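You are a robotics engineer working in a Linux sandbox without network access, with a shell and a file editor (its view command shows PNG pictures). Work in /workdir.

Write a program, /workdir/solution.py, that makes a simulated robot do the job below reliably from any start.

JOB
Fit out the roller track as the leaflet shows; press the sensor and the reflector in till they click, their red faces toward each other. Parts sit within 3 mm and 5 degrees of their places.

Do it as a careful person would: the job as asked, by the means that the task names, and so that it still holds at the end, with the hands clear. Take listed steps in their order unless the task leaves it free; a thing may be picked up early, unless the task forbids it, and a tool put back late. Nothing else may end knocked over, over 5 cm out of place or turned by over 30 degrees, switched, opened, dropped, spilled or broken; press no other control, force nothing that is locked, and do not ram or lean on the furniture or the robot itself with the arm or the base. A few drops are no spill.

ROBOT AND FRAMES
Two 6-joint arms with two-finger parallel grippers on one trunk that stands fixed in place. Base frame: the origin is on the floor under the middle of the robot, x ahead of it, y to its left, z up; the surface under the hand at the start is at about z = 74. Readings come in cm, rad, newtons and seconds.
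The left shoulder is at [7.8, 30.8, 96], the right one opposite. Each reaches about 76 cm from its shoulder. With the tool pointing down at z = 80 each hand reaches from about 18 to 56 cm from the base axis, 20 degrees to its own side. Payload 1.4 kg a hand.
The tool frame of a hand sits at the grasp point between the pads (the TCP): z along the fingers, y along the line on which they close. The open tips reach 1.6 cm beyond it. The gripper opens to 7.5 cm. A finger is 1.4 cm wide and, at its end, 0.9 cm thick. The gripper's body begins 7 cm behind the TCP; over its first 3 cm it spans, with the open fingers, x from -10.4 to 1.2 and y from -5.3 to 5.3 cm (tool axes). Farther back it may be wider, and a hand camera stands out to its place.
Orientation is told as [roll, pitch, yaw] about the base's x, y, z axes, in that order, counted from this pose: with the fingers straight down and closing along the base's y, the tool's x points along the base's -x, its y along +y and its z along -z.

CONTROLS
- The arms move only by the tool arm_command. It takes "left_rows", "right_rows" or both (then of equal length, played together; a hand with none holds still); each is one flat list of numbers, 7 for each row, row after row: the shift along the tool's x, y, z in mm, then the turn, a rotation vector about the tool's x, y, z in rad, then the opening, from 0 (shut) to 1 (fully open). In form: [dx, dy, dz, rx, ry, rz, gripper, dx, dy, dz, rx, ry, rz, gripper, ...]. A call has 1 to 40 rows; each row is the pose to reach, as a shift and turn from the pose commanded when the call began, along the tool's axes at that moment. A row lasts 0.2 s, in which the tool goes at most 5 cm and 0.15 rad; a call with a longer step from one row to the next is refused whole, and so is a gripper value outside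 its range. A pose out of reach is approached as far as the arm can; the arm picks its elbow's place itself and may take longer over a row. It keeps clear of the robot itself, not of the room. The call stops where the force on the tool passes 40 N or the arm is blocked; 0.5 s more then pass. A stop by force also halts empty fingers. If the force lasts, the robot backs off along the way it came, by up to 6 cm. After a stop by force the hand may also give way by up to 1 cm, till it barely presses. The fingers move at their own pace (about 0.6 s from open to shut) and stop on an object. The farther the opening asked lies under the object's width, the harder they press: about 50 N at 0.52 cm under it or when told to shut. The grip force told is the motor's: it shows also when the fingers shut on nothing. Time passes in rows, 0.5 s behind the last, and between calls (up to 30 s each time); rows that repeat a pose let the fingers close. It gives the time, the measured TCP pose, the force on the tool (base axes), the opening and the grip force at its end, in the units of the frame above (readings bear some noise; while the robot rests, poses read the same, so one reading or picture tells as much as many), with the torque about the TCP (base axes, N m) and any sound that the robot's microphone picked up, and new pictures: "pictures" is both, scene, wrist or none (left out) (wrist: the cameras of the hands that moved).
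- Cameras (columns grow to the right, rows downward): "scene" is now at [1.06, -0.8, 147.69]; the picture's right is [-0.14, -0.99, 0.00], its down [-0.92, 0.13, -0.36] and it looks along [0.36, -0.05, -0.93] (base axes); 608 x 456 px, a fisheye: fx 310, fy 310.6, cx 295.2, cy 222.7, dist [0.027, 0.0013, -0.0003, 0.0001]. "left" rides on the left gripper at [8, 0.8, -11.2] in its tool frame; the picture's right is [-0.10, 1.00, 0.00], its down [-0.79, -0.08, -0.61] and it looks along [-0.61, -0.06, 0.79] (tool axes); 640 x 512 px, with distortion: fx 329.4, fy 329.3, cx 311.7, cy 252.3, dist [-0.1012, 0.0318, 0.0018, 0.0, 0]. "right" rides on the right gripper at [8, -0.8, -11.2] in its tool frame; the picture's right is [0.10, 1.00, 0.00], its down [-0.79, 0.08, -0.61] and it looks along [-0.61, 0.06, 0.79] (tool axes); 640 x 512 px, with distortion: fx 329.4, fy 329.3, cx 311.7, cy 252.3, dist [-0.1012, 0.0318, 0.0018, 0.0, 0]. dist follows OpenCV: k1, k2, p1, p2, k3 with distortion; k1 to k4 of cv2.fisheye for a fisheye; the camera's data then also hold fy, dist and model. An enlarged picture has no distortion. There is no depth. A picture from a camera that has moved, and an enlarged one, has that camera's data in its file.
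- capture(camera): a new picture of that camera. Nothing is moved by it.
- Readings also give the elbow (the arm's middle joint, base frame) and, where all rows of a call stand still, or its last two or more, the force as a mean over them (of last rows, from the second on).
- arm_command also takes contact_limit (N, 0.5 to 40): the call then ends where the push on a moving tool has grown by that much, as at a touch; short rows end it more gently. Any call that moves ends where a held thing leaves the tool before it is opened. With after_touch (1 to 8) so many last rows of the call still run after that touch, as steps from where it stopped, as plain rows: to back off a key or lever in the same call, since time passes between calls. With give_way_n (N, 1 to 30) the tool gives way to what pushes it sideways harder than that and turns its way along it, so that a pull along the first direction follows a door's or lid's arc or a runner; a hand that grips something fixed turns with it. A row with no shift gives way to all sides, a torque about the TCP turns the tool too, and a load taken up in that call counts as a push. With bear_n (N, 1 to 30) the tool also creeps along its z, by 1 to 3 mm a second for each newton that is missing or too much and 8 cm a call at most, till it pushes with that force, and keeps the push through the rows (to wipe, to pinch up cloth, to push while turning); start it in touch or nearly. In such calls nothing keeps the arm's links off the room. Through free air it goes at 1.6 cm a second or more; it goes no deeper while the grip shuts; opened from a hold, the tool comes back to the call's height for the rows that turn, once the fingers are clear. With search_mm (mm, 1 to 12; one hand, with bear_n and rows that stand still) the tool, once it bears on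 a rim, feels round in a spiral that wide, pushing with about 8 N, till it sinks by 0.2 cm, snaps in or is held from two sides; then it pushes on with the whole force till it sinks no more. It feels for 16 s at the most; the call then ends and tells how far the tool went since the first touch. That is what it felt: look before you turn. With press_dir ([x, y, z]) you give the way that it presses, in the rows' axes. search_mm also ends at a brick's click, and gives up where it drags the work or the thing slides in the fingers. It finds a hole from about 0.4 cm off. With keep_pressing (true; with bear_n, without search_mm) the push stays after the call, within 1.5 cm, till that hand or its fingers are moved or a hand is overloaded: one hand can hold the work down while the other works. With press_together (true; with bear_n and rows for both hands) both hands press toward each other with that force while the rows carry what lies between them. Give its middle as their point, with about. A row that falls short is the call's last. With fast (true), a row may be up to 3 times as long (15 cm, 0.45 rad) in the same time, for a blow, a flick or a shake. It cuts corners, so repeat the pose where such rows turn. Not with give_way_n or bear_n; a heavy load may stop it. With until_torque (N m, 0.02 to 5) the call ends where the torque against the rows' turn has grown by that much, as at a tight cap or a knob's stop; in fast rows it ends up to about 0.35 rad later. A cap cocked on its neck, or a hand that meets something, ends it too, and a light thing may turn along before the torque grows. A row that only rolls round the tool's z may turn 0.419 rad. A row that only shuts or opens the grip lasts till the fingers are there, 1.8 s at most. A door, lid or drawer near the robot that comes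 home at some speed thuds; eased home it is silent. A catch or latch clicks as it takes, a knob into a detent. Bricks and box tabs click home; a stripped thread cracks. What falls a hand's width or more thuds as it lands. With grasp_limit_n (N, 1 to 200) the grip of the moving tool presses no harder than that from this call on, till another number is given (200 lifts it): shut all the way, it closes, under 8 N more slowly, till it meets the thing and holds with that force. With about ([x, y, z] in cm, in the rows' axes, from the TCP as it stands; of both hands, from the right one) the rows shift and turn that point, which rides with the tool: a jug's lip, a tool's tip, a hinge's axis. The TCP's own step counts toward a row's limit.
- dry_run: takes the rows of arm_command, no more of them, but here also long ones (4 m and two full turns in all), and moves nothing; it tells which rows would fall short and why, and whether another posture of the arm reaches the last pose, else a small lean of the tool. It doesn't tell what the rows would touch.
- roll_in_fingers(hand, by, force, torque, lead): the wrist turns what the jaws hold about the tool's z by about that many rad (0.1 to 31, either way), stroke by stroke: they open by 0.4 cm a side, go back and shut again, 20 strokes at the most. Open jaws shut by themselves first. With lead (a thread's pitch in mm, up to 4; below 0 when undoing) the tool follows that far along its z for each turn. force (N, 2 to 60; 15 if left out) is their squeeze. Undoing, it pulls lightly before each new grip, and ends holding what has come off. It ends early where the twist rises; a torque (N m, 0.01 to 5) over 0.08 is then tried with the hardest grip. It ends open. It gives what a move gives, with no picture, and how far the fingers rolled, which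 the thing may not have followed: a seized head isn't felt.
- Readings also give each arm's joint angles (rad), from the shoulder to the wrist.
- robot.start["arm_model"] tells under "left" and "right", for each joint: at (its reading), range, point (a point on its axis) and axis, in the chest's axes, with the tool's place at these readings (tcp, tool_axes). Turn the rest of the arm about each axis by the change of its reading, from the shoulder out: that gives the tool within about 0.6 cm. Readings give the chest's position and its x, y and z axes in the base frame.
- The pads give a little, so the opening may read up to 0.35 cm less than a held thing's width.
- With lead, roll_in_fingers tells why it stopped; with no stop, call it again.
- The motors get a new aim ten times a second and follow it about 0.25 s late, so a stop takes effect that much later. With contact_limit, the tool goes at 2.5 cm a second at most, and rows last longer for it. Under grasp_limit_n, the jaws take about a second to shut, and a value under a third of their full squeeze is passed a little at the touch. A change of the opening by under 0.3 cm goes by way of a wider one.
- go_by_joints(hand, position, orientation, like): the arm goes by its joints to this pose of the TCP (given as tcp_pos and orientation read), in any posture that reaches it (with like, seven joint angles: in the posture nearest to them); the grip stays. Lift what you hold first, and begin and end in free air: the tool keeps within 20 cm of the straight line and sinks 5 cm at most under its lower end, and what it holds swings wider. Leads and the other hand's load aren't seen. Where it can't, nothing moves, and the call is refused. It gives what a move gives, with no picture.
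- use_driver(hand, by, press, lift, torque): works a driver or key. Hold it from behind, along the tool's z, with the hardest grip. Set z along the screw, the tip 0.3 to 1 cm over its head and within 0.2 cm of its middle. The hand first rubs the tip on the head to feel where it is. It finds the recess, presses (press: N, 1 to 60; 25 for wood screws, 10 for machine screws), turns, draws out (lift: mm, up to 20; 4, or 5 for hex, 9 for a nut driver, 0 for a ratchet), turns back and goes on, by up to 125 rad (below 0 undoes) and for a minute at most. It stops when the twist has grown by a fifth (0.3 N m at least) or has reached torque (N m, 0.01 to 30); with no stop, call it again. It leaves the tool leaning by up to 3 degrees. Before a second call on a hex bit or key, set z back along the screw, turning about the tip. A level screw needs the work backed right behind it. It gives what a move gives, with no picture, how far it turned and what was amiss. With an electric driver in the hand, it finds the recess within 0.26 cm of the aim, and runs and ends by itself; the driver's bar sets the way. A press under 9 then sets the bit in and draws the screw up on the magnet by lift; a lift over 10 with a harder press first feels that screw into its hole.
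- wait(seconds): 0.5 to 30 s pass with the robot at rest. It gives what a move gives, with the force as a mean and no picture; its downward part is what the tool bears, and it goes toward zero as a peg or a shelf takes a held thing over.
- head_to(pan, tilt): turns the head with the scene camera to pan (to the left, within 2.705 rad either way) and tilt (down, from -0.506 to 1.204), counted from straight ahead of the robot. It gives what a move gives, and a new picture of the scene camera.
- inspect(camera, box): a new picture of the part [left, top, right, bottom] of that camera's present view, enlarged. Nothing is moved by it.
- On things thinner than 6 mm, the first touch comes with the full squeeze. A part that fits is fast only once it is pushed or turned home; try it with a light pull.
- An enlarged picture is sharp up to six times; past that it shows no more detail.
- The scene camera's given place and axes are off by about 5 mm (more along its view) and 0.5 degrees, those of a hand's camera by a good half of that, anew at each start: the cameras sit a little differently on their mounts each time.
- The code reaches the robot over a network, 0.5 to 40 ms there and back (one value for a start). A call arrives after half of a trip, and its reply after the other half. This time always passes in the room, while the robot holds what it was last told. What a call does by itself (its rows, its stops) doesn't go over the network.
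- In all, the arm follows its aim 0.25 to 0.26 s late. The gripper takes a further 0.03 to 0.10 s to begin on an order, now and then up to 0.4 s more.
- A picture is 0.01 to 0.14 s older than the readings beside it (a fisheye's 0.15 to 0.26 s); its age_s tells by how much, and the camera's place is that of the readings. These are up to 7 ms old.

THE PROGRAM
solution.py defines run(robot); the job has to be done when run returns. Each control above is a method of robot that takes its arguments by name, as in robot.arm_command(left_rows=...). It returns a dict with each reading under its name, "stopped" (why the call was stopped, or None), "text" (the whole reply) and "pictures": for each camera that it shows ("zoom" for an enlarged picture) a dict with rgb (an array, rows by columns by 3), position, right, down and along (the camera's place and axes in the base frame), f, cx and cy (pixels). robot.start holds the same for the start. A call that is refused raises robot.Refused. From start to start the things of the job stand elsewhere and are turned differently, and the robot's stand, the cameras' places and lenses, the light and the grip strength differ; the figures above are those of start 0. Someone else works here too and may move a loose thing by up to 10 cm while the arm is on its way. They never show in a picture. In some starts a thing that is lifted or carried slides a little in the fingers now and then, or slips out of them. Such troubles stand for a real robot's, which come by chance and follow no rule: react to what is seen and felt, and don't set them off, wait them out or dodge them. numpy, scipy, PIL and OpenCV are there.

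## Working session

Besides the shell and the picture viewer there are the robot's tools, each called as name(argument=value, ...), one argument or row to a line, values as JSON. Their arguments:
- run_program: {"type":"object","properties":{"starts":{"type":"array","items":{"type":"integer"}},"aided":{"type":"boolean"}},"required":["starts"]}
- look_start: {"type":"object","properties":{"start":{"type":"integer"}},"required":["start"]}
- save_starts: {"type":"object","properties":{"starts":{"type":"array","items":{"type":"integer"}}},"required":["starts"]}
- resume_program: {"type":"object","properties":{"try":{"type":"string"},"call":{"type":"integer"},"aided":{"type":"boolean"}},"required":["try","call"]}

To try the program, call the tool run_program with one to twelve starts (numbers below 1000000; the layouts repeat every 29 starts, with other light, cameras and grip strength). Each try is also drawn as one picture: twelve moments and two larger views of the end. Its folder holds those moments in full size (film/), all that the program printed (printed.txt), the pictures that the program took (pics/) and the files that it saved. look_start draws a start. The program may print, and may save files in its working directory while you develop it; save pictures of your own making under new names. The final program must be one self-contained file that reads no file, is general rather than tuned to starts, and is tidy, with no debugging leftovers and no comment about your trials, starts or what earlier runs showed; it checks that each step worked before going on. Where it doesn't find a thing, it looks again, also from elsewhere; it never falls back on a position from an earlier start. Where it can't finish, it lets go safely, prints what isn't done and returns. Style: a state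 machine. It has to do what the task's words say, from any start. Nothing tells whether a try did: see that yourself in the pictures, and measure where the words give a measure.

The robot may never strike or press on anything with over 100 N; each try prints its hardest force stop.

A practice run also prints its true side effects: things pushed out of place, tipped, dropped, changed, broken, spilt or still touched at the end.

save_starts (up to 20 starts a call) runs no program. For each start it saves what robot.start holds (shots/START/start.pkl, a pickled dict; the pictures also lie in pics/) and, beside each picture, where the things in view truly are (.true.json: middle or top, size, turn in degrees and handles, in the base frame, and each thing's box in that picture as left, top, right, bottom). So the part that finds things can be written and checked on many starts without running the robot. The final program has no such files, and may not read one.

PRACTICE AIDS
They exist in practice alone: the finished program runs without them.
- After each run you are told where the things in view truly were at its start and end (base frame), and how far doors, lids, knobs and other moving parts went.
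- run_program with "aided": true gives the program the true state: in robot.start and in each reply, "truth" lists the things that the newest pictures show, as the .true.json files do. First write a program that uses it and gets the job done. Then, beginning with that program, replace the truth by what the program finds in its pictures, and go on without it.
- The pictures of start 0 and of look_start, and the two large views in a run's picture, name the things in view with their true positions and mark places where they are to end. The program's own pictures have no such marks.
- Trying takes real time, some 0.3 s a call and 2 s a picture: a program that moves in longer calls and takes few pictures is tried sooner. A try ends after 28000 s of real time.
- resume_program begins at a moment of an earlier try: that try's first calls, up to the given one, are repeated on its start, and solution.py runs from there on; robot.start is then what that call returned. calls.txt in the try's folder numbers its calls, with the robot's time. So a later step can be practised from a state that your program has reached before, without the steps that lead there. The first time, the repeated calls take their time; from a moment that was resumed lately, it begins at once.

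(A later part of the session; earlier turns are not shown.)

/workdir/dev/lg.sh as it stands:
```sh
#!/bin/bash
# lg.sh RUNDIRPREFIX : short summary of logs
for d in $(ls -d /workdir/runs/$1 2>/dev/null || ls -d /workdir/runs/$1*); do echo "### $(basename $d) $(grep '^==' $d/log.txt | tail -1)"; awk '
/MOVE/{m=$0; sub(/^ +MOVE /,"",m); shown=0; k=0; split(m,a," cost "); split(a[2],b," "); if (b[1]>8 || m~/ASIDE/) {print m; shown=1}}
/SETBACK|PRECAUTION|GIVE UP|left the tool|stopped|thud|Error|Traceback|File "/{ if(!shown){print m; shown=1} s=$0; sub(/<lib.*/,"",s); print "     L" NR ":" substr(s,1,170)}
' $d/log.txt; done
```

run_program(
  starts=[44,45,46,76,48,49,50,51,52,53,54,55],
)

```text
start 44: the program ran to its end; ended at 1305 s after 665 calls; force stops 0; side effects: none; picture: runs/041_start44/film.png
truly, at the start (base frame, cm): steel roller middle [38.0, 5.5, 75.1], turned 28.0 degrees; steel roller middle [43.8, 27.9, 75.7], turned -3.0 degrees; brake roller middle [70.2, 31.3, 75.1], turned 15.0 degrees; steel roller middle [45.5, 39.4, 75.7], turned -90.0 degrees; steel roller middle [74.2, 42.7, 75.1], turned 82.0 degrees; brake roller middle [50.5, 50.2, 75.1], turned 98.0 degrees; steel roller middle [51.6, 26.5, 75.6], turned 2.0 degrees; side guide middle [51.0, -22.3, 74.9], turned 0.0 degrees; side guide middle [56.7, -27.0, 74.9], turned -6.0 degrees; end stop middle [59.7, -34.8, 77.6], turned -90.0 degrees; light sensor middle [39.8, -41.2, 76.1], turned 165.0 degrees; reflector middle [70.2, -40.6, 76.4], turned 76.0 degrees; solenoid valve middle [23.5, -60.0, 76.3], turned -90.0 degrees; blanking block middle [33.5, -60.0, 75.7], turned -90.0 degrees; pallet box middle [45.5, 60.6, 75.8], turned -90.0 degrees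; solenoid valve middle [23.5, -68.0, 76.3], turned -90.0 degrees
truly, at the end (base frame, cm): steel roller middle [49.8, -7.0, 78.5], turned -90.0 degrees; steel roller middle [49.8, 4.9, 78.5], turned -90.0 degrees; brake roller middle [49.7, 9.0, 78.5], turned 90.0 degrees; steel roller middle [49.6, 16.9, 78.5], turned -90.0 degrees; steel roller middle [49.8, 13.0, 78.5], turned 90.0 degrees; brake roller middle [49.8, -3.1, 78.5], turned 90.0 degrees; steel roller middle [49.7, 0.9, 78.5], turned 90.0 degrees; side guide middle [54.9, 5.0, 80.4], turned 90.0 degrees; side guide middle [44.5, 5.0, 80.4], turned 90.0 degrees; end stop middle [49.6, -10.6, 79.8], turned -90.0 degrees; light sensor middle [42.0, -7.0, 81.5], turned -90.0 degrees; reflector middle [70.2, -40.6, 76.4], turned 76.0 degrees; leaflet middle [74.3, 2.7, 87.3], turned -90.0 degrees
Setback: the steel roller slipped out of the fingers.
Setback: the steel roller does not sit right.
Setback: the sensor did not go in.
, in next_move
    move = cheapest([move, kind.rolls and self.relay(parts, places)] + [self.aside(part) for part in ([move.part] if move else parts)])
                                                                        ~~~~~~~~~~^^^^^^
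  File "/workdir/dev/lib.py", line 1550, in aside
    ends, bound = [places] + [[(DETOUR, berth) for _, berth in berths]] * (part.toppled and len(berths) > 0), 9.0 + 15 * part.toppled
                             ~~~~~~~~~~~~~~~~~~~~~~~~~~~~~~~~~~~~~~~~~~~^~~~~~~~~~~~~~~~~~~~~~~~~~~~~~~~~~~~
TypeError: can't multiply sequence by non-int of type 'numpy.bool'

start 45: the program ran to its end; ended at 996 s after 541 calls; force stops 0; side effects: none; picture: runs/041_start45/film.png
truly, at the start (base frame, cm): steel roller middle [52.7, 55.2, 75.1], turned 92.0 degrees; steel roller middle [35.6, 57.8, 75.1], turned 73.0 degrees; brake roller middle [39.4, 16.3, 75.9], turned 8.0 degrees; steel roller middle [42.7, 53.3, 75.5], turned -1.0 degrees; steel roller middle [63.4, 40.5, 75.1], turned -9.0 degrees; brake roller middle [43.5, 26.4, 75.9], turned 89.0 degrees; steel roller middle [42.2, 37.1, 75.7], turned 16.0 degrees; side guide middle [52.9, -17.4, 74.9], turned -3.0 degrees; side guide middle [45.0, -23.1, 74.9], turned 2.0 degrees; end stop middle [49.7, -29.8, 77.6], turned -90.0 degrees; light sensor middle [32.4, -36.2, 76.1], turned 120.0 degrees; reflector middle [45.0, -33.9, 76.4], turned -6.0 degrees; blanking block middle [23.5, -55.0, 75.7], turned -90.0 degrees; solenoid valve middle [33.5, -59.0, 76.3], turned -90.0 degrees; solenoid valve middle [23.5, -63.0, 76.3], turned -90.0 degrees; pallet box middle [35.5, 65.6, 75.8], turned -90.0 degrees
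truly, at the end (base frame, cm): steel roller middle [39.8, 6.0, 78.5], turned 90.0 degrees; steel roller middle [39.6, 10.0, 78.5], turned -90.0 degrees; brake roller middle [39.6, 2.0, 78.5], turned 90.0 degrees; steel roller middle [39.7, -2.0, 78.5], turned -90.0 degrees; steel roller middle [39.7, 18.0, 78.5], turned 90.0 degrees; brake roller middle [39.6, 14.0, 78.5], turned 90.0 degrees; steel roller middle [39.8, 22.0, 78.5], turned -90.0 degrees; side guide middle [44.9, 10.0, 80.4], turned 90.0 degrees; side guide middle [34.5, 10.0, 80.4], turned 90.0 degrees; end stop middle [39.6, -5.6, 79.8], turned -90.0 degrees; light sensor middle [32.0, -2.0, 81.5], turned -90.0 degrees; reflector middle [47.0, -2.0, 81.8], turned -90.0 degrees; solenoid valve middle [13.5, -55.0, 76.3], turned -90.0 degrees; solenoid valve middle [13.5, -63.0, 76.3], turned -90.0 degrees; blanking block middle [23.5, -55.0, 75.7], turned -90.0 degrees; solenoid valve middle [23.5, -63.0, 76.3], turned -90.0 degrees
The roller track is fitted out.

start 46: the program ran to its end; ended at 955 s after 542 calls; force stops 0; side effects: none; picture: runs/041_start46/film.png
truly, at the start (base frame, cm): steel roller middle [46.6, 40.0, 75.7], turned 10.0 degrees; steel roller middle [57.6, 45.7, 75.1], turned 52.0 degrees; brake roller middle [47.7, 19.4, 75.9], turned 168.0 degrees; steel roller middle [35.5, 39.4, 75.7], turned -90.0 degrees; steel roller middle [34.2, 51.4, 75.1], turned -97.0 degrees; brake roller middle [40.0, 7.5, 75.9], turned 30.0 degrees; steel roller middle [60.1, 30.7, 75.1], turned 2.0 degrees; side guide middle [48.4, -40.9, 74.9], turned -178.0 degrees; side guide middle [51.9, -27.1, 74.9], turned 1.0 degrees; end stop middle [49.7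, -34.8, 77.6], turned -90.0 degrees; light sensor middle [28.1, -24.8, 76.1], turned 109.0 degrees; reflector middle [30.0, -19.0, 76.4], turned 44.0 degrees; leaflet middle [63.3, -1.7, 87.3], turned -92.0 degrees; pallet box middle [35.5, 60.6, 75.8], turned -90.0 degrees
truly, at the end (base frame, cm): steel roller middle [39.7, 17.0, 78.5], turned -90.0 degrees; steel roller middle [39.8, 4.9, 78.5], turned 90.0 degrees; brake roller middle [39.7, 9.0, 78.5], turned 90.0 degrees; steel roller middle [39.7, 0.9, 78.5], turned -90.0 degrees; steel roller middle [39.7, -7.0, 78.5], turned -90.0 degrees; brake roller middle [39.7, -3.0, 78.5], turned 90.0 degrees; steel roller middle [39.8, 13.0, 78.5], turned 90.0 degrees; side guide middle [44.9, 5.0, 80.4], turned -90.0 degrees; side guide middle [34.5, 5.0, 80.4], turned 90.0 degrees; end stop middle [39.6, -10.5, 79.8], turned -90.0 degrees; light sensor middle [32.0, -7.0, 81.5], turned -90.0 degrees; reflector middle [47.0, -7.0, 81.8], turned -90.0 degrees; solenoid valve middle [13.5, -60.0, 76.3], turned -90.0 degrees; solenoid valve middle [13.5, -68.0, 76.3], turned -90.0 degrees; blanking block middle [23.5, -60.0, 75.7], turned -90.0 degrees; solenoid valve middle [23.5, -68.0, 76.3], turned -90.0 degrees
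The roller track is fitted out.

start 76: the program ran to its end; ended at 1260 s after 671 calls; force stops 0; side effects: none; picture: runs/041_start76/film.png
truly, at the start (base frame, cm): steel roller middle [37.9, 12.1, 75.9], turned 21.0 degrees; steel roller middle [64.8, 48.2, 75.1], turned 87.0 degrees; brake roller middle [29.2, 46.5, 75.7], turned 168.0 degrees; steel roller middle [34.8, 43.0, 75.7], turned -174.0 degrees; steel roller middle [25.6, 17.9, 75.1], turned -148.0 degrees; brake roller middle [35.5, 34.6, 75.7], turned -90.0 degrees; steel roller middle [59.1, 32.9, 75.1], turned 146.0 degrees; side guide middle [44.5, -22.1, 74.9], turned 3.0 degrees; side guide middle [58.4, -27.4, 74.9], turned 5.0 degrees; end stop middle [49.7, -34.8, 77.6], turned -90.0 degrees; light sensor middle [39.5, -43.1, 75.0], turned -30.0 degrees; reflector middle [31.3, -14.0, 77.2], turned -14.0 degrees; leaflet middle [60.7, 2.8, 87.3], turned -87.0 degrees; pallet box middle [35.5, 60.6, 75.8], turned -90.0 degrees
truly, at the end (base frame, cm): steel roller middle [39.7, -7.1, 78.5], turned -90.0 degrees; steel roller middle [39.8, 17.0, 78.5], turned 90.0 degrees; brake roller middle [39.6, 9.0, 78.5], turned 90.0 degrees; steel roller middle [39.8, 0.9, 78.5], turned -90.0 degrees; steel roller middle [39.8, 5.0, 78.5], turned 90.0 degrees; brake roller middle [39.6, -3.0, 78.5], turned -90.0 degrees; steel roller middle [39.7, 13.0, 78.5], turned 90.0 degrees; side guide middle [44.9, 5.0, 80.4], turned 90.0 degrees; side guide middle [34.5, 5.0, 80.4], turned 90.0 degrees; end stop middle [39.7, -10.5, 79.8], turned -90.0 degrees; light sensor middle [32.0, -7.0, 81.5], turned -90.0 degrees; reflector middle [47.0, -7.0, 81.8], turned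 -90.0 degrees; solenoid valve middle [13.5, -60.0, 76.3], turned -90.0 degrees; solenoid valve middle [13.5, -68.0, 76.3], turned -90.0 degrees; blanking block middle [23.5, -60.0, 75.7], turned -90.0 degrees; solenoid valve middle [23.5, -68.0, 76.3], turned -90.0 degrees
The roller track is fitted out.

start 48: the program ran to its end; ended at 288 s after 116 calls; force stops 0; side effects: none; picture: runs/041_start48/film.png
truly, at the start (base frame, cm): steel roller middle [54.0, 19.4, 75.1], turned 107.0 degrees; steel roller middle [45.5, 39.2, 75.7], turned -90.0 degrees; brake roller middle [76.3, 29.0, 75.1], turned 98.0 degrees; steel roller middle [47.6, 44.9, 75.1], turned -104.0 degrees; brake roller middle [43.6, 21.0, 75.6], turned -2.0 degrees; steel roller middle [37.0, 34.9, 75.1], turned -172.0 degrees; side guide middle [36.7, -35.5, 74.9], turned -92.0 degrees; side guide middle [56.9, -32.8, 74.9], turned 3.0 degrees; end stop middle [59.7, -39.8, 77.6], turned -90.0 degrees; light sensor middle [47.2, -23.8, 76.1], turned -57.0 degrees; reflector middle [38.4, -16.7, 76.4], turned 110.0 degrees; solenoid valve middle [23.5, -65.0, 76.3], turned -90.0 degrees; blanking block middle [33.5, -65.0, 75.7], turned -90.0 degrees; solenoid valve middle [43.5, -69.0, 76.3], turned -90.0 degrees; solenoid valve middle [33.5, -73.0, 76.3], turned -90.0 degrees; solenoid valve middle [23.5, -73.0, 76.3], turned -90.0 degrees
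truly, at the end (base frame, cm): steel roller middle [54.0, 19.4, 75.1], turned 107.0 degrees; steel roller middle [45.5, 39.2, 75.7], turned -90.0 degrees; brake roller middle [80.0, 32.9, 75.1], turned 106.0 degrees; steel roller middle [67.6, 42.9, 75.1], turned 32.0 degrees; steel roller middle [47.6, 44.9, 75.1], turned -104.0 degrees; brake roller middle [49.6, -8.0, 78.5], turned 90.0 degrees; steel roller middle [37.0, 34.9, 75.1], turned -172.0 degrees; side guide middle [36.7, -35.5, 74.9], turned -92.0 degrees; side guide middle [56.9, -32.8, 74.9], turned 3.0 degrees; end stop middle [59.7, -39.8, 77.6], turned -90.0 degrees; light sensor middle [47.2, -23.8, 76.1], turned -57.0 degrees; reflector middle [38.4, -16.7, 76.4], turned 110.0 degrees; solenoid valve middle [23.5, -65.0, 76.3], turned -90.0 degrees; solenoid valve middle [23.5, -73.0, 76.3], turned -90.0 degrees; blanking block middle [33.5, -65.0, 75.7], turned -90.0 degrees; solenoid valve middle [33.5, -73.0, 76.3], turned -90.0 degrees
Setback: the brake roller is not where it was seen.
Setback: no brake roller can be gripped.
Giving up: no brake roller can be gripped.
Not fitted: 1 x brake roller, 5 x steel roller, 2 x side guide, 1 x end stop, 1 x sensor, 1 x reflector.

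start 49: the program ran to its end; ended at 165 s after 68 calls; force stops 0; side effects: none; picture: runs/041_start49/film.png
truly, at the start (base frame, cm): steel roller middle [34.1, 28.3, 75.8], turned 152.0 degrees; steel roller middle [35.1, 51.8, 75.7], turned 85.0 degrees; brake roller middle [43.9, 32.8, 75.7], turned 26.0 degrees; steel roller middle [54.7, 42.2, 75.1], turned 145.0 degrees; steel roller middle [27.0, 23.9, 75.9], turned -180.0 degrees; brake roller middle [30.5, 39.6, 75.7], turned -90.0 degrees; steel roller middle [45.0, 56.9, 75.1], turned -58.0 degrees; side guide middle [46.6, -18.0, 74.9], turned -5.0 degrees; side guide middle [42.1, -23.9, 74.9], turned -6.0 degrees; end stop middle [44.7, -29.8, 77.6], turned -90.0 degrees; light sensor middle [38.8, -36.0, 76.1], turned -7.0 degrees; reflector middle [34.2, 3.4, 77.2], turned 58.0 degrees; solenoid valve middle [28.5, -59.0, 76.3], turned -90.0 degrees; blanking block middle [18.5, -55.0, 75.7], turned -90.0 degrees; solenoid valve middle [8.5, -55.0, 76.3], turned -90.0 degrees; pallet box middle [30.5, 65.6, 75.8], turned -90.0 degrees
truly, at the end (base frame, cm): steel roller middle [34.3, 56.6, 75.1], turned 90.0 degrees; steel roller middle [35.1, 51.8, 75.7], turned 85.0 degrees; brake roller middle [43.9, 32.8, 75.7], turned 26.0 degrees; steel roller middle [54.7, 42.2, 75.1], turned 145.0 degrees; steel roller middle [27.0, 23.9, 75.9], turned -180.0 degrees; brake roller middle [30.5, 39.6, 75.7], turned -90.0 degrees; steel roller middle [45.0, 56.9, 75.1], turned -58.0 degrees; side guide middle [46.6, -18.0, 74.9], turned -5.0 degrees; side guide middle [42.1, -23.9, 74.9], turned -6.0 degrees; end stop middle [44.7, -29.8, 77.6], turned -90.0 degrees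; light sensor middle [38.8, -36.0, 76.1], turned -7.0 degrees; reflector middle [34.2, 3.4, 77.2], turned 58.0 degrees; pallet box middle [30.5, 65.6, 75.8], turned -90.0 degrees; pallet box middle [30.5, 70.8, 75.8], turned -90.0 degrees; pallet tray middle [37.7, 76.0, 76.7], turned -90.0 degrees; solenoid valve middle [8.5, -55.0, 76.3], turned -90.0 degrees
/dev/lib.py", line 1916, in choose
    self.move = self.planner.next_move(kind)
                ~~~~~~~~~~~~~~~~~~~~~~^^^^^^
  File "/workdir/dev/lib.py", line 1573, in next_move
    move = next(filter(None, map(self.aside, inside)), None)
  File "/workdir/dev/lib.py", line 1550, in aside
    ends, bound = [places] + [[(DETOUR, berth) for _, berth in berths]] * (part.toppled and len(berths) > 0), 9.0 + 15 * part.toppled
                             ~~~~~~~~~~~~~~~~~~~~~~~~~~~~~~~~~~~~~~~~~~~^~~~~~~~~~~~~~~~~~~~~~~~~~~~~~~~~~~~
TypeError: can't multiply sequence by non-int of type 'numpy.bool'

start 50: the program ran to its end; ended at 1007 s after 549 calls; force stops 0; side effects: none; picture: runs/041_start50/film.png
truly, at the start (base frame, cm): steel roller middle [63.4, 26.9, 75.1], turned 86.0 degrees; steel roller middle [41.3, 43.0, 75.6], turned 171.0 degrees; brake roller middle [53.3, 22.6, 75.7], turned -17.0 degrees; steel roller middle [51.5, 46.2, 75.1], turned 86.0 degrees; steel roller middle [52.9, 39.2, 75.7], turned -90.0 degrees; brake roller middle [33.0, 16.7, 75.1], turned -2.0 degrees; steel roller middle [52.9, 34.4, 75.7], turned -90.0 degrees; side guide middle [57.4, -28.7, 74.9], turned 2.0 degrees; side guide middle [47.4, -34.2, 74.9], turned -3.0 degrees; end stop middle [54.7, -39.8, 77.6], turned -90.0 degrees; light sensor middle [43.0, -46.6, 76.1], turned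 18.0 degrees; reflector middle [71.4, -36.9, 76.4], turned 111.0 degrees; pallet box middle [40.5, 55.6, 75.8], turned -90.0 degrees; pallet box middle [40.5, 60.8, 75.8], turned -90.0 degrees; pallet box middle [40.5, 66.0, 75.8], turned -90.0 degrees; blanking block middle [28.5, -65.0, 75.7], turned -90.0 degrees
truly, at the end (base frame, cm): steel roller middle [44.8, -12.0, 78.5], turned 90.0 degrees; steel roller middle [44.6, 12.0, 78.5], turned 90.0 degrees; brake roller middle [44.6, 4.0, 78.5], turned -90.0 degrees; steel roller middle [44.8, 8.0, 78.5], turned 90.0 degrees; steel roller middle [44.8, -4.0, 78.5], turned -90.0 degrees; brake roller middle [44.7, -7.9, 78.5], turned -90.0 degrees; steel roller middle [44.7, 0.0, 78.5], turned -90.0 degrees; side guide middle [49.9, 0.1, 80.4], turned 90.0 degrees; side guide middle [39.5, 0.0, 80.4], turned 90.0 degrees; end stop middle [44.7, -15.6, 79.8], turned -90.0 degrees; light sensor middle [37.0, -12.0, 81.5], turned -91.0 degrees; reflector middle [71.4, -36.9, 76.4], turned 111.0 degrees; leaflet middle [69.0, -3.2, 87.3], turned -90.0 degrees; pallet box middle [40.5, 55.6, 75.8], turned -90.0 degrees; pallet box middle [40.5, 60.8, 75.8], turned -90.0 degrees
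Setback: the side guide does not sit right.
, in next_move
    move = cheapest([move, kind.rolls and self.relay(parts, places)] + [self.aside(part) for part in ([move.part] if move else parts)])
                                                                        ~~~~~~~~~~^^^^^^
  File "/workdir/dev/lib.py", line 1550, in aside
    ends, bound = [places] + [[(DETOUR, berth) for _, berth in berths]] * (part.toppled and len(berths) > 0), 9.0 + 15 * part.toppled
                             ~~~~~~~~~~~~~~~~~~~~~~~~~~~~~~~~~~~~~~~~~~~^~~~~~~~~~~~~~~~~~~~~~~~~~~~~~~~~~~~
TypeError: can't multiply sequence by non-int of type 'numpy.bool'

start 51: the program ran to its end; ended at 1211 s after 632 calls; force stops 0; side effects: none; picture: runs/041_start51/film.png
truly, at the start (base frame, cm): steel roller middle [42.5, 19.4, 75.1], turned -107.0 degrees; steel roller middle [43.7, 46.1, 75.1], turned 99.0 degrees; brake roller middle [57.9, 29.6, 75.7], turned -90.0 degrees; steel roller middle [52.4, 16.1, 75.9], turned 164.0 degrees; steel roller middle [71.1, 28.8, 75.1], turned 41.0 degrees; brake roller middle [45.5, 29.6, 75.7], turned -90.0 degrees; steel roller middle [57.7, 37.9, 75.7], turned 147.0 degrees; side guide middle [53.1, -27.9, 74.9], turned -3.0 degrees; side guide middle [54.5, -33.3, 74.9], turned -2.0 degrees; end stop middle [59.7, -39.8, 77.6], turned -90.0 degrees; light sensor middle [41.8, -46.4, 76.1], turned 37.0 degrees; reflector middle [58.1, -46.0, 76.4], turned 138.0 degrees; solenoid valve middle [23.5, -65.0, 76.3], turned -90.0 degrees; blanking block middle [33.5, -65.0, 75.7], turned -90.0 degrees; pallet box middle [45.5, 55.6, 75.8], turned -90.0 degrees; pallet box middle [45.5, 60.8, 75.8], turned -90.0 degrees
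truly, at the end (base frame, cm): steel roller middle [49.8, 8.0, 78.5], turned -90.0 degrees; steel roller middle [49.7, 12.0, 78.5], turned 90.0 degrees; brake roller middle [49.8, 4.0, 78.5], turned -90.0 degrees; steel roller middle [49.7, -4.0, 78.5], turned -90.0 degrees; steel roller middle [49.8, -12.0, 78.5], turned 90.0 degrees; brake roller middle [49.7, -8.0, 78.5], turned -90.0 degrees; steel roller middle [49.8, 0.0, 78.5], turned 90.0 degrees; side guide middle [44.5, 0.0, 80.4], turned 90.0 degrees; side guide middle [54.9, 0.1, 80.4], turned 90.0 degrees; end stop middle [49.6, -15.6, 79.8], turned -89.0 degrees; light sensor middle [42.0, -12.0, 81.5], turned -90.0 degrees; reflector middle [57.0, -12.0, 81.8], turned -90.0 degrees; solenoid valve middle [23.5, -65.0, 76.3], turned -90.0 degrees; solenoid valve middle [23.5, -73.0, 76.3], turned -90.0 degrees; blanking block middle [33.5, -65.0, 75.7], turned -90.0 degrees; solenoid valve middle [33.5, -73.0, 76.3], turned -90.0 degrees
Setback: the side guide did not go in.
The roller track is fitted out.

start 52: the program ran to its end; ended at 1066 s after 578 calls; force stops 0; side effects: none; picture: runs/041_start52/film.png
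truly, at the start (base frame, cm): steel roller middle [36.1, 9.2, 75.5], turned 51.0 degrees; steel roller middle [30.7, 35.8, 75.1], turned -68.0 degrees; brake roller middle [31.1, 27.1, 75.7], turned 76.0 degrees; steel roller middle [47.4, 11.7, 75.6], turned 173.0 degrees; steel roller middle [67.3, 27.1, 75.1], turned -166.0 degrees; brake roller middle [34.6, 20.5, 75.8], turned -69.0 degrees; steel roller middle [55.2, 35.3, 75.1], turned -68.0 degrees; side guide middle [46.5, -38.0, 74.9], turned 2.0 degrees; side guide middle [43.5, -44.4, 74.9], turned 2.0 degrees; end stop middle [49.7, -49.8, 77.6], turned -90.0 degrees; light sensor middle [29.3, -33.1, 76.1], turned -142.0 degrees; reflector middle [34.1, -58.7, 76.4], turned -149.0 degrees; leaflet middle [62.4, -10.2, 87.3], turned -87.0 degrees; pallet box middle [35.5, 45.6, 75.8], turned -90.0 degrees
truly, at the end (base frame, cm): steel roller middle [39.7, -22.0, 78.5], turned 90.0 degrees; steel roller middle [39.7, -2.0, 78.5], turned -90.0 degrees; brake roller middle [39.7, -6.0, 78.5], turned 90.0 degrees; steel roller middle [39.7, -10.0, 78.5], turned -90.0 degrees; steel roller middle [39.8, -14.0, 78.5], turned -90.0 degrees; brake roller middle [39.8, -18.0, 78.5], turned -90.0 degrees; steel roller middle [39.7, 2.0, 78.5], turned -90.0 degrees; side guide middle [44.9, -10.0, 80.4], turned 90.0 degrees; side guide middle [34.5, -9.9, 80.4], turned 90.0 degrees; end stop middle [39.8, -25.5, 79.8], turned -90.0 degrees; light sensor middle [32.0, -22.0, 81.5], turned -90.0 degrees; reflector middle [47.0, -22.0, 81.8], turned -90.0 degrees; solenoid valve middle [13.5, -75.0, 76.3], turned -90.0 degrees; blanking block middle [23.5, -75.0, 75.7], turned -90.0 degrees; solenoid valve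 middle [13.5, -83.0, 76.3], turned -90.0 degrees; pallet box middle [35.5, 56.0, 75.8], turned -90.0 degrees
The roller track is fitted out.

start 53: the program ran to its end; ended at 923 s after 541 calls; force stops 0; side effects: none; picture: runs/041_start53/film.png
truly, at the start (base frame, cm): steel roller middle [37.7, 24.7, 75.8], turned -134.0 degrees; steel roller middle [35.5, 44.2, 75.7], turned -90.0 degrees; brake roller middle [51.8, 19.2, 75.1], turned -167.0 degrees; steel roller middle [61.7, 37.5, 75.1], turned 62.0 degrees; steel roller middle [41.8, 51.4, 75.1], turned 96.0 degrees; brake roller middle [35.5, 34.6, 75.7], turned -90.0 degrees; steel roller middle [47.9, 39.4, 75.7], turned -90.0 degrees; side guide middle [50.4, -42.0, 74.9], turned 7.0 degrees; side guide middle [46.1, -29.0, 74.9], turned 1.0 degrees; end stop middle [49.7, -34.8, 77.6], turned -90.0 degrees; light sensor middle [32.3, -20.5, 76.1], turned 167.0 degrees; reflector middle [46.7, -20.7, 76.4], turned -71.0 degrees; blanking block middle [23.5, -60.0, 75.7], turned -90.0 degrees; solenoid valve middle [33.5, -64.0, 76.3], turned -90.0 degrees; solenoid valve middle [23.5, -68.0, 76.3], turned -90.0 degrees; leaflet middle [63.7, 3.6, 87.3], turned -89.0 degrees
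truly, at the end (base frame, cm): steel roller middle [39.7, 1.0, 78.5], turned -90.0 degrees; steel roller middle [39.7, 17.0, 78.5], turned -90.0 degrees; brake roller middle [39.7, 9.0, 78.5], turned -90.0 degrees; steel roller middle [39.8, 13.0, 78.5], turned 90.0 degrees; steel roller middle [39.7, 5.0, 78.5], turned 90.0 degrees; brake roller middle [39.7, -3.0, 78.5], turned -90.0 degrees; steel roller middle [39.8, -7.1, 78.5], turned -90.0 degrees; side guide middle [44.9, 5.1, 80.4], turned 90.0 degrees; side guide middle [34.5, 5.1, 80.4], turned 90.0 degrees; end stop middle [39.6, -10.6, 79.8], turned -90.0 degrees; light sensor middle [32.0, -7.0, 81.5], turned -90.0 degrees; reflector middle [47.0, -7.0, 81.8], turned -90.0 degrees; solenoid valve middle [13.5, -60.0, 76.3], turned -90.0 degrees; solenoid valve middle [13.5, -68.0, 76.3], turned -90.0 degrees; blanking block middle [23.5, -60.0, 75.7], turned -90.0 degrees; solenoid valve middle [23.5, -68.0, 76.3], turned -90.0 degrees
The roller track is fitted out.

start 54: the program ran to its end; ended at 75 s after 31 calls; force stops 0; side effects: none; picture: runs/041_start54/film.png
truly, at the start (base frame, cm): steel roller middle [23.4, 28.9, 75.4], turned 164.0 degrees; steel roller middle [45.0, 42.4, 75.8], turned -108.0 degrees; brake roller middle [32.5, 26.1, 75.9], turned 175.0 degrees; steel roller middle [29.3, 54.2, 75.1], turned -100.0 degrees; steel roller middle [40.6, 53.9, 75.4], turned 55.0 degrees; brake roller middle [30.5, 39.6, 75.7], turned -90.0 degrees; steel roller middle [44.0, 29.3, 75.4], turned 18.0 degrees; side guide middle [38.4, -17.7, 74.9], turned -179.0 degrees; side guide middle [34.7, -23.9, 74.9], turned -179.0 degrees; end stop middle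 [44.7, -29.8, 77.6], turned -90.0 degrees; light sensor middle [33.0, -1.6, 76.9], turned -112.0 degrees; reflector middle [58.4, -19.2, 76.4], turned 164.0 degrees; leaflet middle [59.6, 9.4, 87.3], turned -90.0 degrees; solenoid valve middle [18.5, -63.0, 76.3], turned -90.0 degrees; solenoid valve middle [8.5, -55.0, 76.3], turned -90.0 degrees; pallet box middle [30.5, 65.6, 75.8], turned -90.0 degrees
truly, at the end (base frame, cm): steel roller middle [23.4, 28.9, 75.4], turned 164.0 degrees; steel roller middle [45.0, 42.4, 75.8], turned -108.0 degrees; brake roller middle [32.5, 26.1, 75.9], turned 175.0 degrees; steel roller middle [29.3, 54.2, 75.1], turned -100.0 degrees; steel roller middle [40.6, 53.9, 75.4], turned 55.0 degrees; brake roller middle [30.5, 39.6, 75.7], turned -90.0 degrees; steel roller middle [44.0, 29.3, 75.4], turned 18.0 degrees; side guide middle [38.4, -17.7, 74.9], turned -179.0 degrees; side guide middle [34.7, -23.9, 74.9], turned -179.0 degrees; light sensor middle [33.0, -1.6, 76.9], turned -112.0 degrees; reflector middle [58.4, -19.2, 76.4], turned 164.0 degrees; leaflet middle [59.6, 9.4, 87.3], turned -90.0 degrees; pallet box middle [30.5, 65.6, 75.8], turned -90.0 degrees; pallet box middle [30.5, 70.8, 75.8], turned -90.0 degrees; pallet box middle [30.5, 76.0, 75.8], turned -90.0 degrees; pallet box middle [30.5, 81.2, 75.8], turned -90.0 degrees
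/dev/lib.py", line 1916, in choose
    self.move = self.planner.next_move(kind)
                ~~~~~~~~~~~~~~~~~~~~~~^^^^^^
  File "/workdir/dev/lib.py", line 1573, in next_move
    move = next(filter(None, map(self.aside, inside)), None)
  File "/workdir/dev/lib.py", line 1550, in aside
    ends, bound = [places] + [[(DETOUR, berth) for _, berth in berths]] * (part.toppled and len(berths) > 0), 9.0 + 15 * part.toppled
                             ~~~~~~~~~~~~~~~~~~~~~~~~~~~~~~~~~~~~~~~~~~~^~~~~~~~~~~~~~~~~~~~~~~~~~~~~~~~~~~~
TypeError: can't multiply sequence by non-int of type 'numpy.bool'

start 55: the program ran to its end; ended at 1107 s after 605 calls; force stops 0; side effects: none; picture: runs/041_start55/film.png
truly, at the start (base frame, cm): steel roller middle [42.0, 14.9, 75.8], turned 19.0 degrees; steel roller middle [50.6, 16.1, 75.6], turned 170.0 degrees; brake roller middle [35.3, 38.7, 75.5], turned 3.0 degrees; steel roller middle [40.0, 34.8, 75.7], turned 13.0 degrees; steel roller middle [52.9, 34.2, 75.7], turned -90.0 degrees; brake roller middle [59.1, 20.8, 75.7], turned -163.0 degrees; steel roller middle [59.7, 40.1, 75.1], turned 66.0 degrees; side guide middle [57.6, -33.9, 74.9], turned -1.0 degrees; side guide middle [53.2, -38.4, 74.9], turned -2.0 degrees; end stop middle [54.7, -44.8, 77.6], turned -90.0 degrees; light sensor middle [44.7, -24.1, 76.9], turned 110.0 degrees; reflector middle [35.8, -37.0, 76.4], turned 107.0 degrees; pallet box middle [40.5, 50.6, 75.8], turned -90.0 degrees; pallet box middle [40.5, 55.8, 75.8], turned -90.0 degrees; leaflet middle [69.7, -7.1, 87.3], turned -90.0 degrees
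truly, at the end (base frame, cm): steel roller middle [44.7, -5.0, 78.5], turned 90.0 degrees; steel roller middle [44.7, 7.0, 78.5], turned 90.0 degrees; brake roller middle [44.7, -13.0, 78.5], turned -90.0 degrees; steel roller middle [44.8, 3.0, 78.5], turned 90.0 degrees; steel roller middle [44.8, -17.0, 78.5], turned -90.0 degrees; brake roller middle [44.7, -1.0, 78.5], turned -90.0 degrees; steel roller middle [44.8, -9.0, 78.5], turned 90.0 degrees; side guide middle [39.5, -4.9, 80.4], turned 90.0 degrees; side guide middle [49.9, -5.0, 80.4], turned 90.0 degrees; end stop middle [44.6, -20.6, 79.8], turned -90.0 degrees; light sensor middle [37.0, -17.0, 81.5], turned -90.0 degrees; reflector middle [52.0, -17.0, 81.8], turned -91.0 degrees; solenoid valve middle [18.5, -70.0, 76.3], turned -90.0 degrees; solenoid valve middle [18.5, -78.0, 76.3], turned -90.0 degrees; blanking block middle [28.5, -70.0, 75.7], turned -90.0 degrees; solenoid valve middle [28.5, -78.0, 76.3], turned -90.0 degrees
Setback: the sensor did not go in.
The roller track is fitted out.
```

```bash
cd /workdir
cat dev/ed.py; bash dev/lg.sh '041_start*'; grep -n "" runs/041_start48/log.txt | tail -42 | cut -c1-220
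```

```text
def sub(fn,a,b,n=1):
    fn={'geo':'10_geometry','shapes':'20_shapes','vision':'30_vision','arm':'40_arm','head':'45_head','bench':'50_bench','plan':'60_plan','job':'70_job'}.get(fn,fn); fn='/workdir/src/%s.py'%fn
    s=open(fn).read(); assert s.count(a)>=1,(fn,a); assert n!=1 or s.count(a)==1,(fn,a,s.count(a)); open(fn,'w').write(s.replace(a,b))
### 041_start44 == choose call 665 t 1305 real 1571
brake roller left from [20.5 27.6 1.1] to [22.4 29.2 1.1] SWING -50 cost 25.5 tilt 45/45 spin 0 pad [-3.3 0.0] depth 1.40 gap 1.30/0.00
brake roller left from [24.5 28.5 1.1] to [-7.1 47.0 1.1] ASIDE cost 21.1 tilt 45/45 spin 6 pad [-3.3 0.0] depth 1.75 gap 1.30/0.50
steel roller left from [-6.0 24.1 1.7] to [0.0 1.3 4.5] cost 4.0 tilt 15/15 spin 0 pad [-0.8 0.0] depth 1.10 gap 1.30/0.50
     L468:  # SETBACK the steel roller slipped out of the fingers
     L470:  c313 l n16  at[-6.05 23.36 10.70] lag[-39.62 29.34 14.97] w0.01 F[1 0 1] stopped in row 2 (left hand): the held thing left the tool; the commanded pose is now the measu
steel roller left from [24.4 39.0 1.1] to [0.0 9.3 4.5] cost 22.5 tilt 46/45 spin 13 pad [-1.6 0.0] depth 1.75 gap 0.25/0.50
     L608:  # SETBACK the steel roller does not sit right
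sensor right from [-10.0 -45.2 2.6] to [-7.4 -10.7 6.2] cost 0.2 tilt 7/7 spin 0 pad [0.0 0.0] depth 0.96 gap 1.30/0.80
     L959:  # SETBACK the sensor did not go in
     L1005:Traceback (most recent call last):
     L1006:  File "/workdir/dev/go.py", line 9, in run
     L1009:  File "/workdir/dev/lib.py", line 2173, in run
     L1012:  File "/workdir/dev/lib.py", line 2162, in work
     L1014:  File "/workdir/dev/lib.py", line 1916, in choose
     L1017:  File "/workdir/dev/lib.py", line 1577, in next_move
     L1020:  File "/workdir/dev/lib.py", line 1550, in aside
     L1023:TypeError: can't multiply sequence by non-int of type 'numpy.bool'
### 041_start45 == finish call 541 t 996 real 1115
steel roller left from [-4.2 49.3 1.1] to [0.0 1.3 4.5] cost 11.8 tilt 15/7 spin 13 pad [0.8 0.0] depth 1.55 gap 0.80/0.50
steel roller left from [23.7 31.8 1.1] to [0.0 9.3 4.5] cost 13.3 tilt 14/0 spin 13 pad [-0.8 0.0] depth 1.40 gap 0.80/0.50
### 041_start46 == finish call 542 t 955 real 986
### 041_start48 == finish call 116 t 288 real 647
brake roller left from [26.6 30.4 1.1] to [0.0 5.3 4.5] cost 13.1 tilt 45/45 spin -6 pad [-1.6 0.0] depth 1.55 gap 0.80/1.30
     L107:  # PRECAUTION ('seek', 
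     L111:  # SETBACK the brake roller is not where it was seen
brake roller left from [25.9 38.9 1.1] to [27.8 37.3 1.1] SWING -50 cost 31.2 tilt 45/45 spin -7 pad [-3.3 0.0] depth 1.75 gap 1.30/0.00
     L142:  # SETBACK no brake roller can be gripped
     L148:  # GIVE UP no brake roller can be gripped
### 041_start49 == choose call 68 t 165 real 358
steel roller left from [-0.6 19.7 1.8] to [-0.3 48.0 1.1] ASIDE cost 8.6 tilt 10/7 spin 0 pad [0.0 0.0] depth 1.10 gap 1.30/0.80
     L40:  # PRECAUTION ('new grip', 
steel roller left from [-0.6 19.6 1.4] to [-0.3 48.0 1.1] ASIDE cost 10.1 tilt 7/0 spin 6 pad [1.6 0.0] depth 0.95 gap 1.30/0.80
     L98:Traceback (most recent call last):
     L99:  File "/workdir/dev/go.py", line 9, in run
     L102:  File "/workdir/dev/lib.py", line 2173, in run
     L105:  File "/workdir/dev/lib.py", line 2162, in work
     L107:  File "/workdir/dev/lib.py", line 1916, in choose
     L110:  File "/workdir/dev/lib.py", line 1573, in next_move
     L112:  File "/workdir/dev/lib.py", line 1550, in aside
     L115:TypeError: can't multiply sequence by non-int of type 'numpy.bool'
### 041_start50 == choose call 549 t 1006 real 1019
side guide right from [2.7 -32.9 1.0] to [-5.2 1.3 6.4] cost 1.7 tilt 0/0 spin 0 pad [0.0 -3.2] depth 1.20 gap 0.80/1.30
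     L633:  # SETBACK the side guide does not sit right
sensor right from [-1.9 -45.0 2.7] to [-7.4 -10.7 6.2] cost 4.1 tilt 7/7 spin 0 pad [0.0 0.2] depth 2.36 gap 1.30/1.30
     L854:Traceback (most recent call last):
     L855:  File "/workdir/dev/go.py", line 9, in run
     L858:  File "/workdir/dev/lib.py", line 2173, in run
     L861:  File "/workdir/dev/lib.py", line 2162, in work
     L863:  File "/workdir/dev/lib.py", line 1916, in choose
     L866:  File "/workdir/dev/lib.py", line 1577, in next_move
     L869:  File "/workdir/dev/lib.py", line 1550, in aside
     L872:TypeError: can't multiply sequence by non-int of type 'numpy.bool'
### 041_start51 == finish call 632 t 1211 real 1528
steel roller left from [2.7 17.4 1.9] to [-3.2 38.1 1.7] ASIDE cost 14.7 tilt 7/7 spin 0 pad [2.5 0.0] depth 1.25 gap 1.30/1.30
steel roller left from [-7.2 20.7 1.0] to [0.0 9.3 4.5] cost 9.5 tilt 16/15 spin 6 pad [-2.5 0.0] depth 1.40 gap 1.30/0.50
steel roller left from [21.6 30.1 1.0] to [22.2 30.8 1.0] SWING -20 cost 22.8 tilt 44/44 spin 0 pad [-3.3 0.0] depth 1.40 gap 1.30/0.00
steel roller left from [22.6 30.8 1.1] to [0.0 -10.7 4.5] cost 12.6 tilt 45/45 spin 6 pad [-1.6 0.0] depth 1.75 gap 1.30/0.50
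side guide right from [3.4 -26.7 1.0] to [-5.2 1.3 6.4] cost 2.6 tilt 7/7 spin 0 pad [0.0 -4.2] depth 1.20 gap 1.30/1.30
     L630:  # SETBACK the side guide did not go in
sensor right from [-8.1 -44.9 2.6] to [-7.4 -10.7 6.2] cost 2.9 tilt 7/7 spin 0 pad [0.0 -0.1] depth 1.96 gap 1.30/1.30
     L899:  # PRECAUTION look at the reflector
### 041_start52 == finish call 578 t 1066 real 1214
steel roller left from [27.6 38.4 1.1] to [0.0 -2.7 4.5] cost 14.6 tilt 32/29 spin 13 pad [0.0 0.0] depth 1.75 gap 0.80/0.50
### 041_start53 == finish call 541 t 922 real 965
side guide right from [10.7 -45.7 1.0] to [5.2 1.3 6.4] cost 1.8 tilt 15/15 spin 0 pad [0.0 -4.2] depth 1.35 gap 1.30/1.30
     L502:  # PRECAUTION ('seek', 
### 041_start54 == choose call 31 t 75 real 239

     L31:Traceback (most recent call last):
     L32:  File "/workdir/dev/go.py", line 9, in run
     L35:  File "/workdir/dev/lib.py", line 2173, in run
     L38:  File "/workdir/dev/lib.py", line 2162, in work
     L40:  File "/workdir/dev/lib.py", line 1916, in choose
     L43:  File "/workdir/dev/lib.py", line 1573, in next_move
     L45:  File "/workdir/dev/lib.py", line 1550, in aside
     L48:TypeError: can't multiply sequence by non-int of type 'numpy.bool'
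### 041_start55 == finish call 605 t 1106 real 1193
steel roller right from [0.0 -2.7 4.5] to [0.0 -10.7 4.5] cost 13.2 tilt 7/7 spin 0 pad [0.0 0.0] depth 0.95 gap 0.50/0.50
sensor right from [-0.4 -17.9 3.5] to [-7.4 -10.7 6.2] cost 1.5 tilt 14/15 spin 0 pad [0.0 -0.2] depth 1.98 gap 1.30/1.30
     L831:  # SETBACK the sensor did not go in
     L868:  # PRECAUTION look at the reflector
### 041_start76 == finish call 671 t 1260 real 1501
steel roller left from [-1.8 8.4 1.9] to [8.5 29.1 1.7] ASIDE cost 18.5 tilt 14/15 spin 0 pad [3.3 0.0] depth 1.25 gap 0.25/1.30
brake roller left from [-10.3 43.0 1.4] to [0.0 5.3 4.5] cost 2.7 tilt 10/7 spin -6 pad [0.0 0.0] depth 1.25 gap 1.30/1.30
     L158:  # PRECAUTION survey for a neighbour
sensor right from [0.4 -47.1 1.0] to [5.5 -28.9 1.0] ASIDE cost 21.7 tilt 30/30 spin 89 pad [0.0 2.0] depth -0.81 gap 1.30/1.30
sensor right from [5.5 -30.6 0.9] to [-4.0 -38.5 1.8] ASIDE cost 3.2 tilt 45/45 spin 89 pad [0.0 -0.2] depth 2.27 gap 1.30/1.30
sensor right from [-4.0 -38.6 3.5] to [-7.4 -10.7 6.2] cost 0.1 tilt 0/0 spin 0 pad [0.0 0.0] depth 0.96 gap 1.30/0.80
     L964:  # PRECAUTION look at the reflector
109:  f033 locate e0.68 p1.00 s0.06 at[0.22 0.28 0.13][0.1 -0.3 0.1] sd[0.044 0.017 0.177]
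110:  f034 part brake roller e0.01 p0.00 s1.00 at[26.73 30.28 1.05][-0.0 -0.0 8.3] sd[0.383 0.221 0.060]
111:  # SETBACK the brake roller is not where it was seen
112:== survey call 76 t 195 real 393
113:  c77 l n22  at[-43.96 55.60 25.74] lag[-0.22 -0.18 0.07] w7.49 F[-2 6 2] 
114:  f035 survey ste [-12.7 36.2 1.1] m0.81; bra [25.9 38.9 1.1] m0.79; ste [-4.2 40.5 1.7] m0.79; sid [7.2 -31.5 1.0] m0.76; sid [-13.1 -34.1 1.0] m0.74; ste [4.2 20.7 1.1] m0.71; end [10.0 -38.5 5.0] m0.67; sen [-2.2 
115:== calibrate call 86 t 202 real 443
116:== look_around call 86 t 202 real 443
117:== choose call 86 t 202 real 443
118:  MOVE brake roller left from [25.9 38.9 1.1] to [27.8 37.3 1.1] SWING -50 cost 31.2 tilt 45/45 spin -7 pad [-3.3 0.0] depth 1.75 gap 1.30/0.00
119:== approach call 86 t 202 real 468
120:  c87 l n26  at[23.33 36.41 9.50] lag[-0.09 -0.05 -0.22] w4.78 F[-13 0 0] 
121:  f036 locate e0.00 p0.00 s0.00 at[0.00 0.00 0.00][0.0 0.0 0.0] sd[0.313 0.252 0.336]
122:  f037 part brake roller e0.69 p0.98 s1.00 at[26.31 38.99 1.29][0.3 -0.5 75.0] sd[0.078 0.033 0.052]
123:  f038 part steel roller e0.59 p0.76 s0.73 at[18.23 44.25 1.35][0.2 -0.2 121.6] sd[0.057 0.050 0.060]
124:== grasp call 88 t 238 real 481
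125:  c89 l n7  at[23.72 36.14 5.42] lag[0.03 -0.26 -0.18] w4.78 F[-12 0 1] 
126:  f039 locate e0.00 p0.00 s0.00 at[0.00 0.00 0.00][0.0 0.0 0.0] sd[0.307 0.247 0.336]
127:  f040 part brake roller e0.76 p0.97 s0.95 at[26.36 38.95 1.30][0.3 -0.6 75.0] sd[0.084 0.037 0.037]
128:  c91 l n6  at[23.86 35.91 4.88] lag[0.04 -0.25 -0.21] w4.78 F[-5 0 1] 
129:  c92 l n6  at[24.04 35.74 4.43] lag[-0.07 -0.19 -0.34] w4.78 F[2 0 1] 
130:  c93 l n6  at[24.13 35.74 4.04] lag[-0.17 -0.24 -0.56] w4.78 F[-7 -0 1] 
131:  c94 l n4  at[23.62 35.62 2.40] lag[0.26 -0.16 0.73] w4.78 F[7 0 -2] 
132:  # at grip [0.44 -0.04 0.09][-0.1 -1.2 0.0]
133:  c95 l n4  at[23.71 35.64 2.82] lag[0.17 -0.17 0.30] w0.00 F[-3 2 0] 
134:  c96 l n4  at[23.92 35.56 3.01] lag[-0.03 -0.09 0.11] w4.80 F[-1 0 1] 
135:  c97 l n9  at[23.48 35.86 6.80] lag[0.16 0.06 0.80] w4.80 F[1 -0 -1] 
136:== survey call 97 t 253 real 488
137:  c98 l n32  at[-43.95 55.81 25.78] lag[-0.18 -0.28 0.05] w4.80 F[0 -3 -2] 
138:  f041 survey bra [30.4 34.2 1.1] m0.82; ste [-12.7 36.2 1.1] m0.81; ste [-4.2 40.5 1.7] m0.79; sid [7.2 -31.5 1.0] m0.76; sid [-13.1 -34.1 1.0] m0.74; ste [4.2 20.6 1.1] m0.71; end [10.0 -38.5 5.0] m0.67; sen [-2.2 
139:== calibrate call 107 t 261 real 554
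140:== look_around call 107 t 261 real 554
141:== choose call 107 t 261 real 554
142:  # SETBACK no brake roller can be gripped
143:== survey call 107 t 261 real 565
144:  f042 survey bra [30.4 34.2 1.1] m0.82; ste [-12.7 36.2 1.1] m0.82; ste [-4.2 40.5 1.7] m0.79; sid [7.2 -31.5 1.0] m0.76; sid [-13.1 -34.1 1.0] m0.75; ste [4.2 20.7 1.1] m0.71; end [10.0 -38.5 5.0] m0.67; ste [17.9 
145:== calibrate call 116 t 288 real 642
146:== look_around call 116 t 288 real 642
147:== choose call 116 t 288 real 642
148:  # GIVE UP no brake roller can be gripped
149:== give_up call 116 t 288 real 647
150:== finish call 116 t 288 real 647
```

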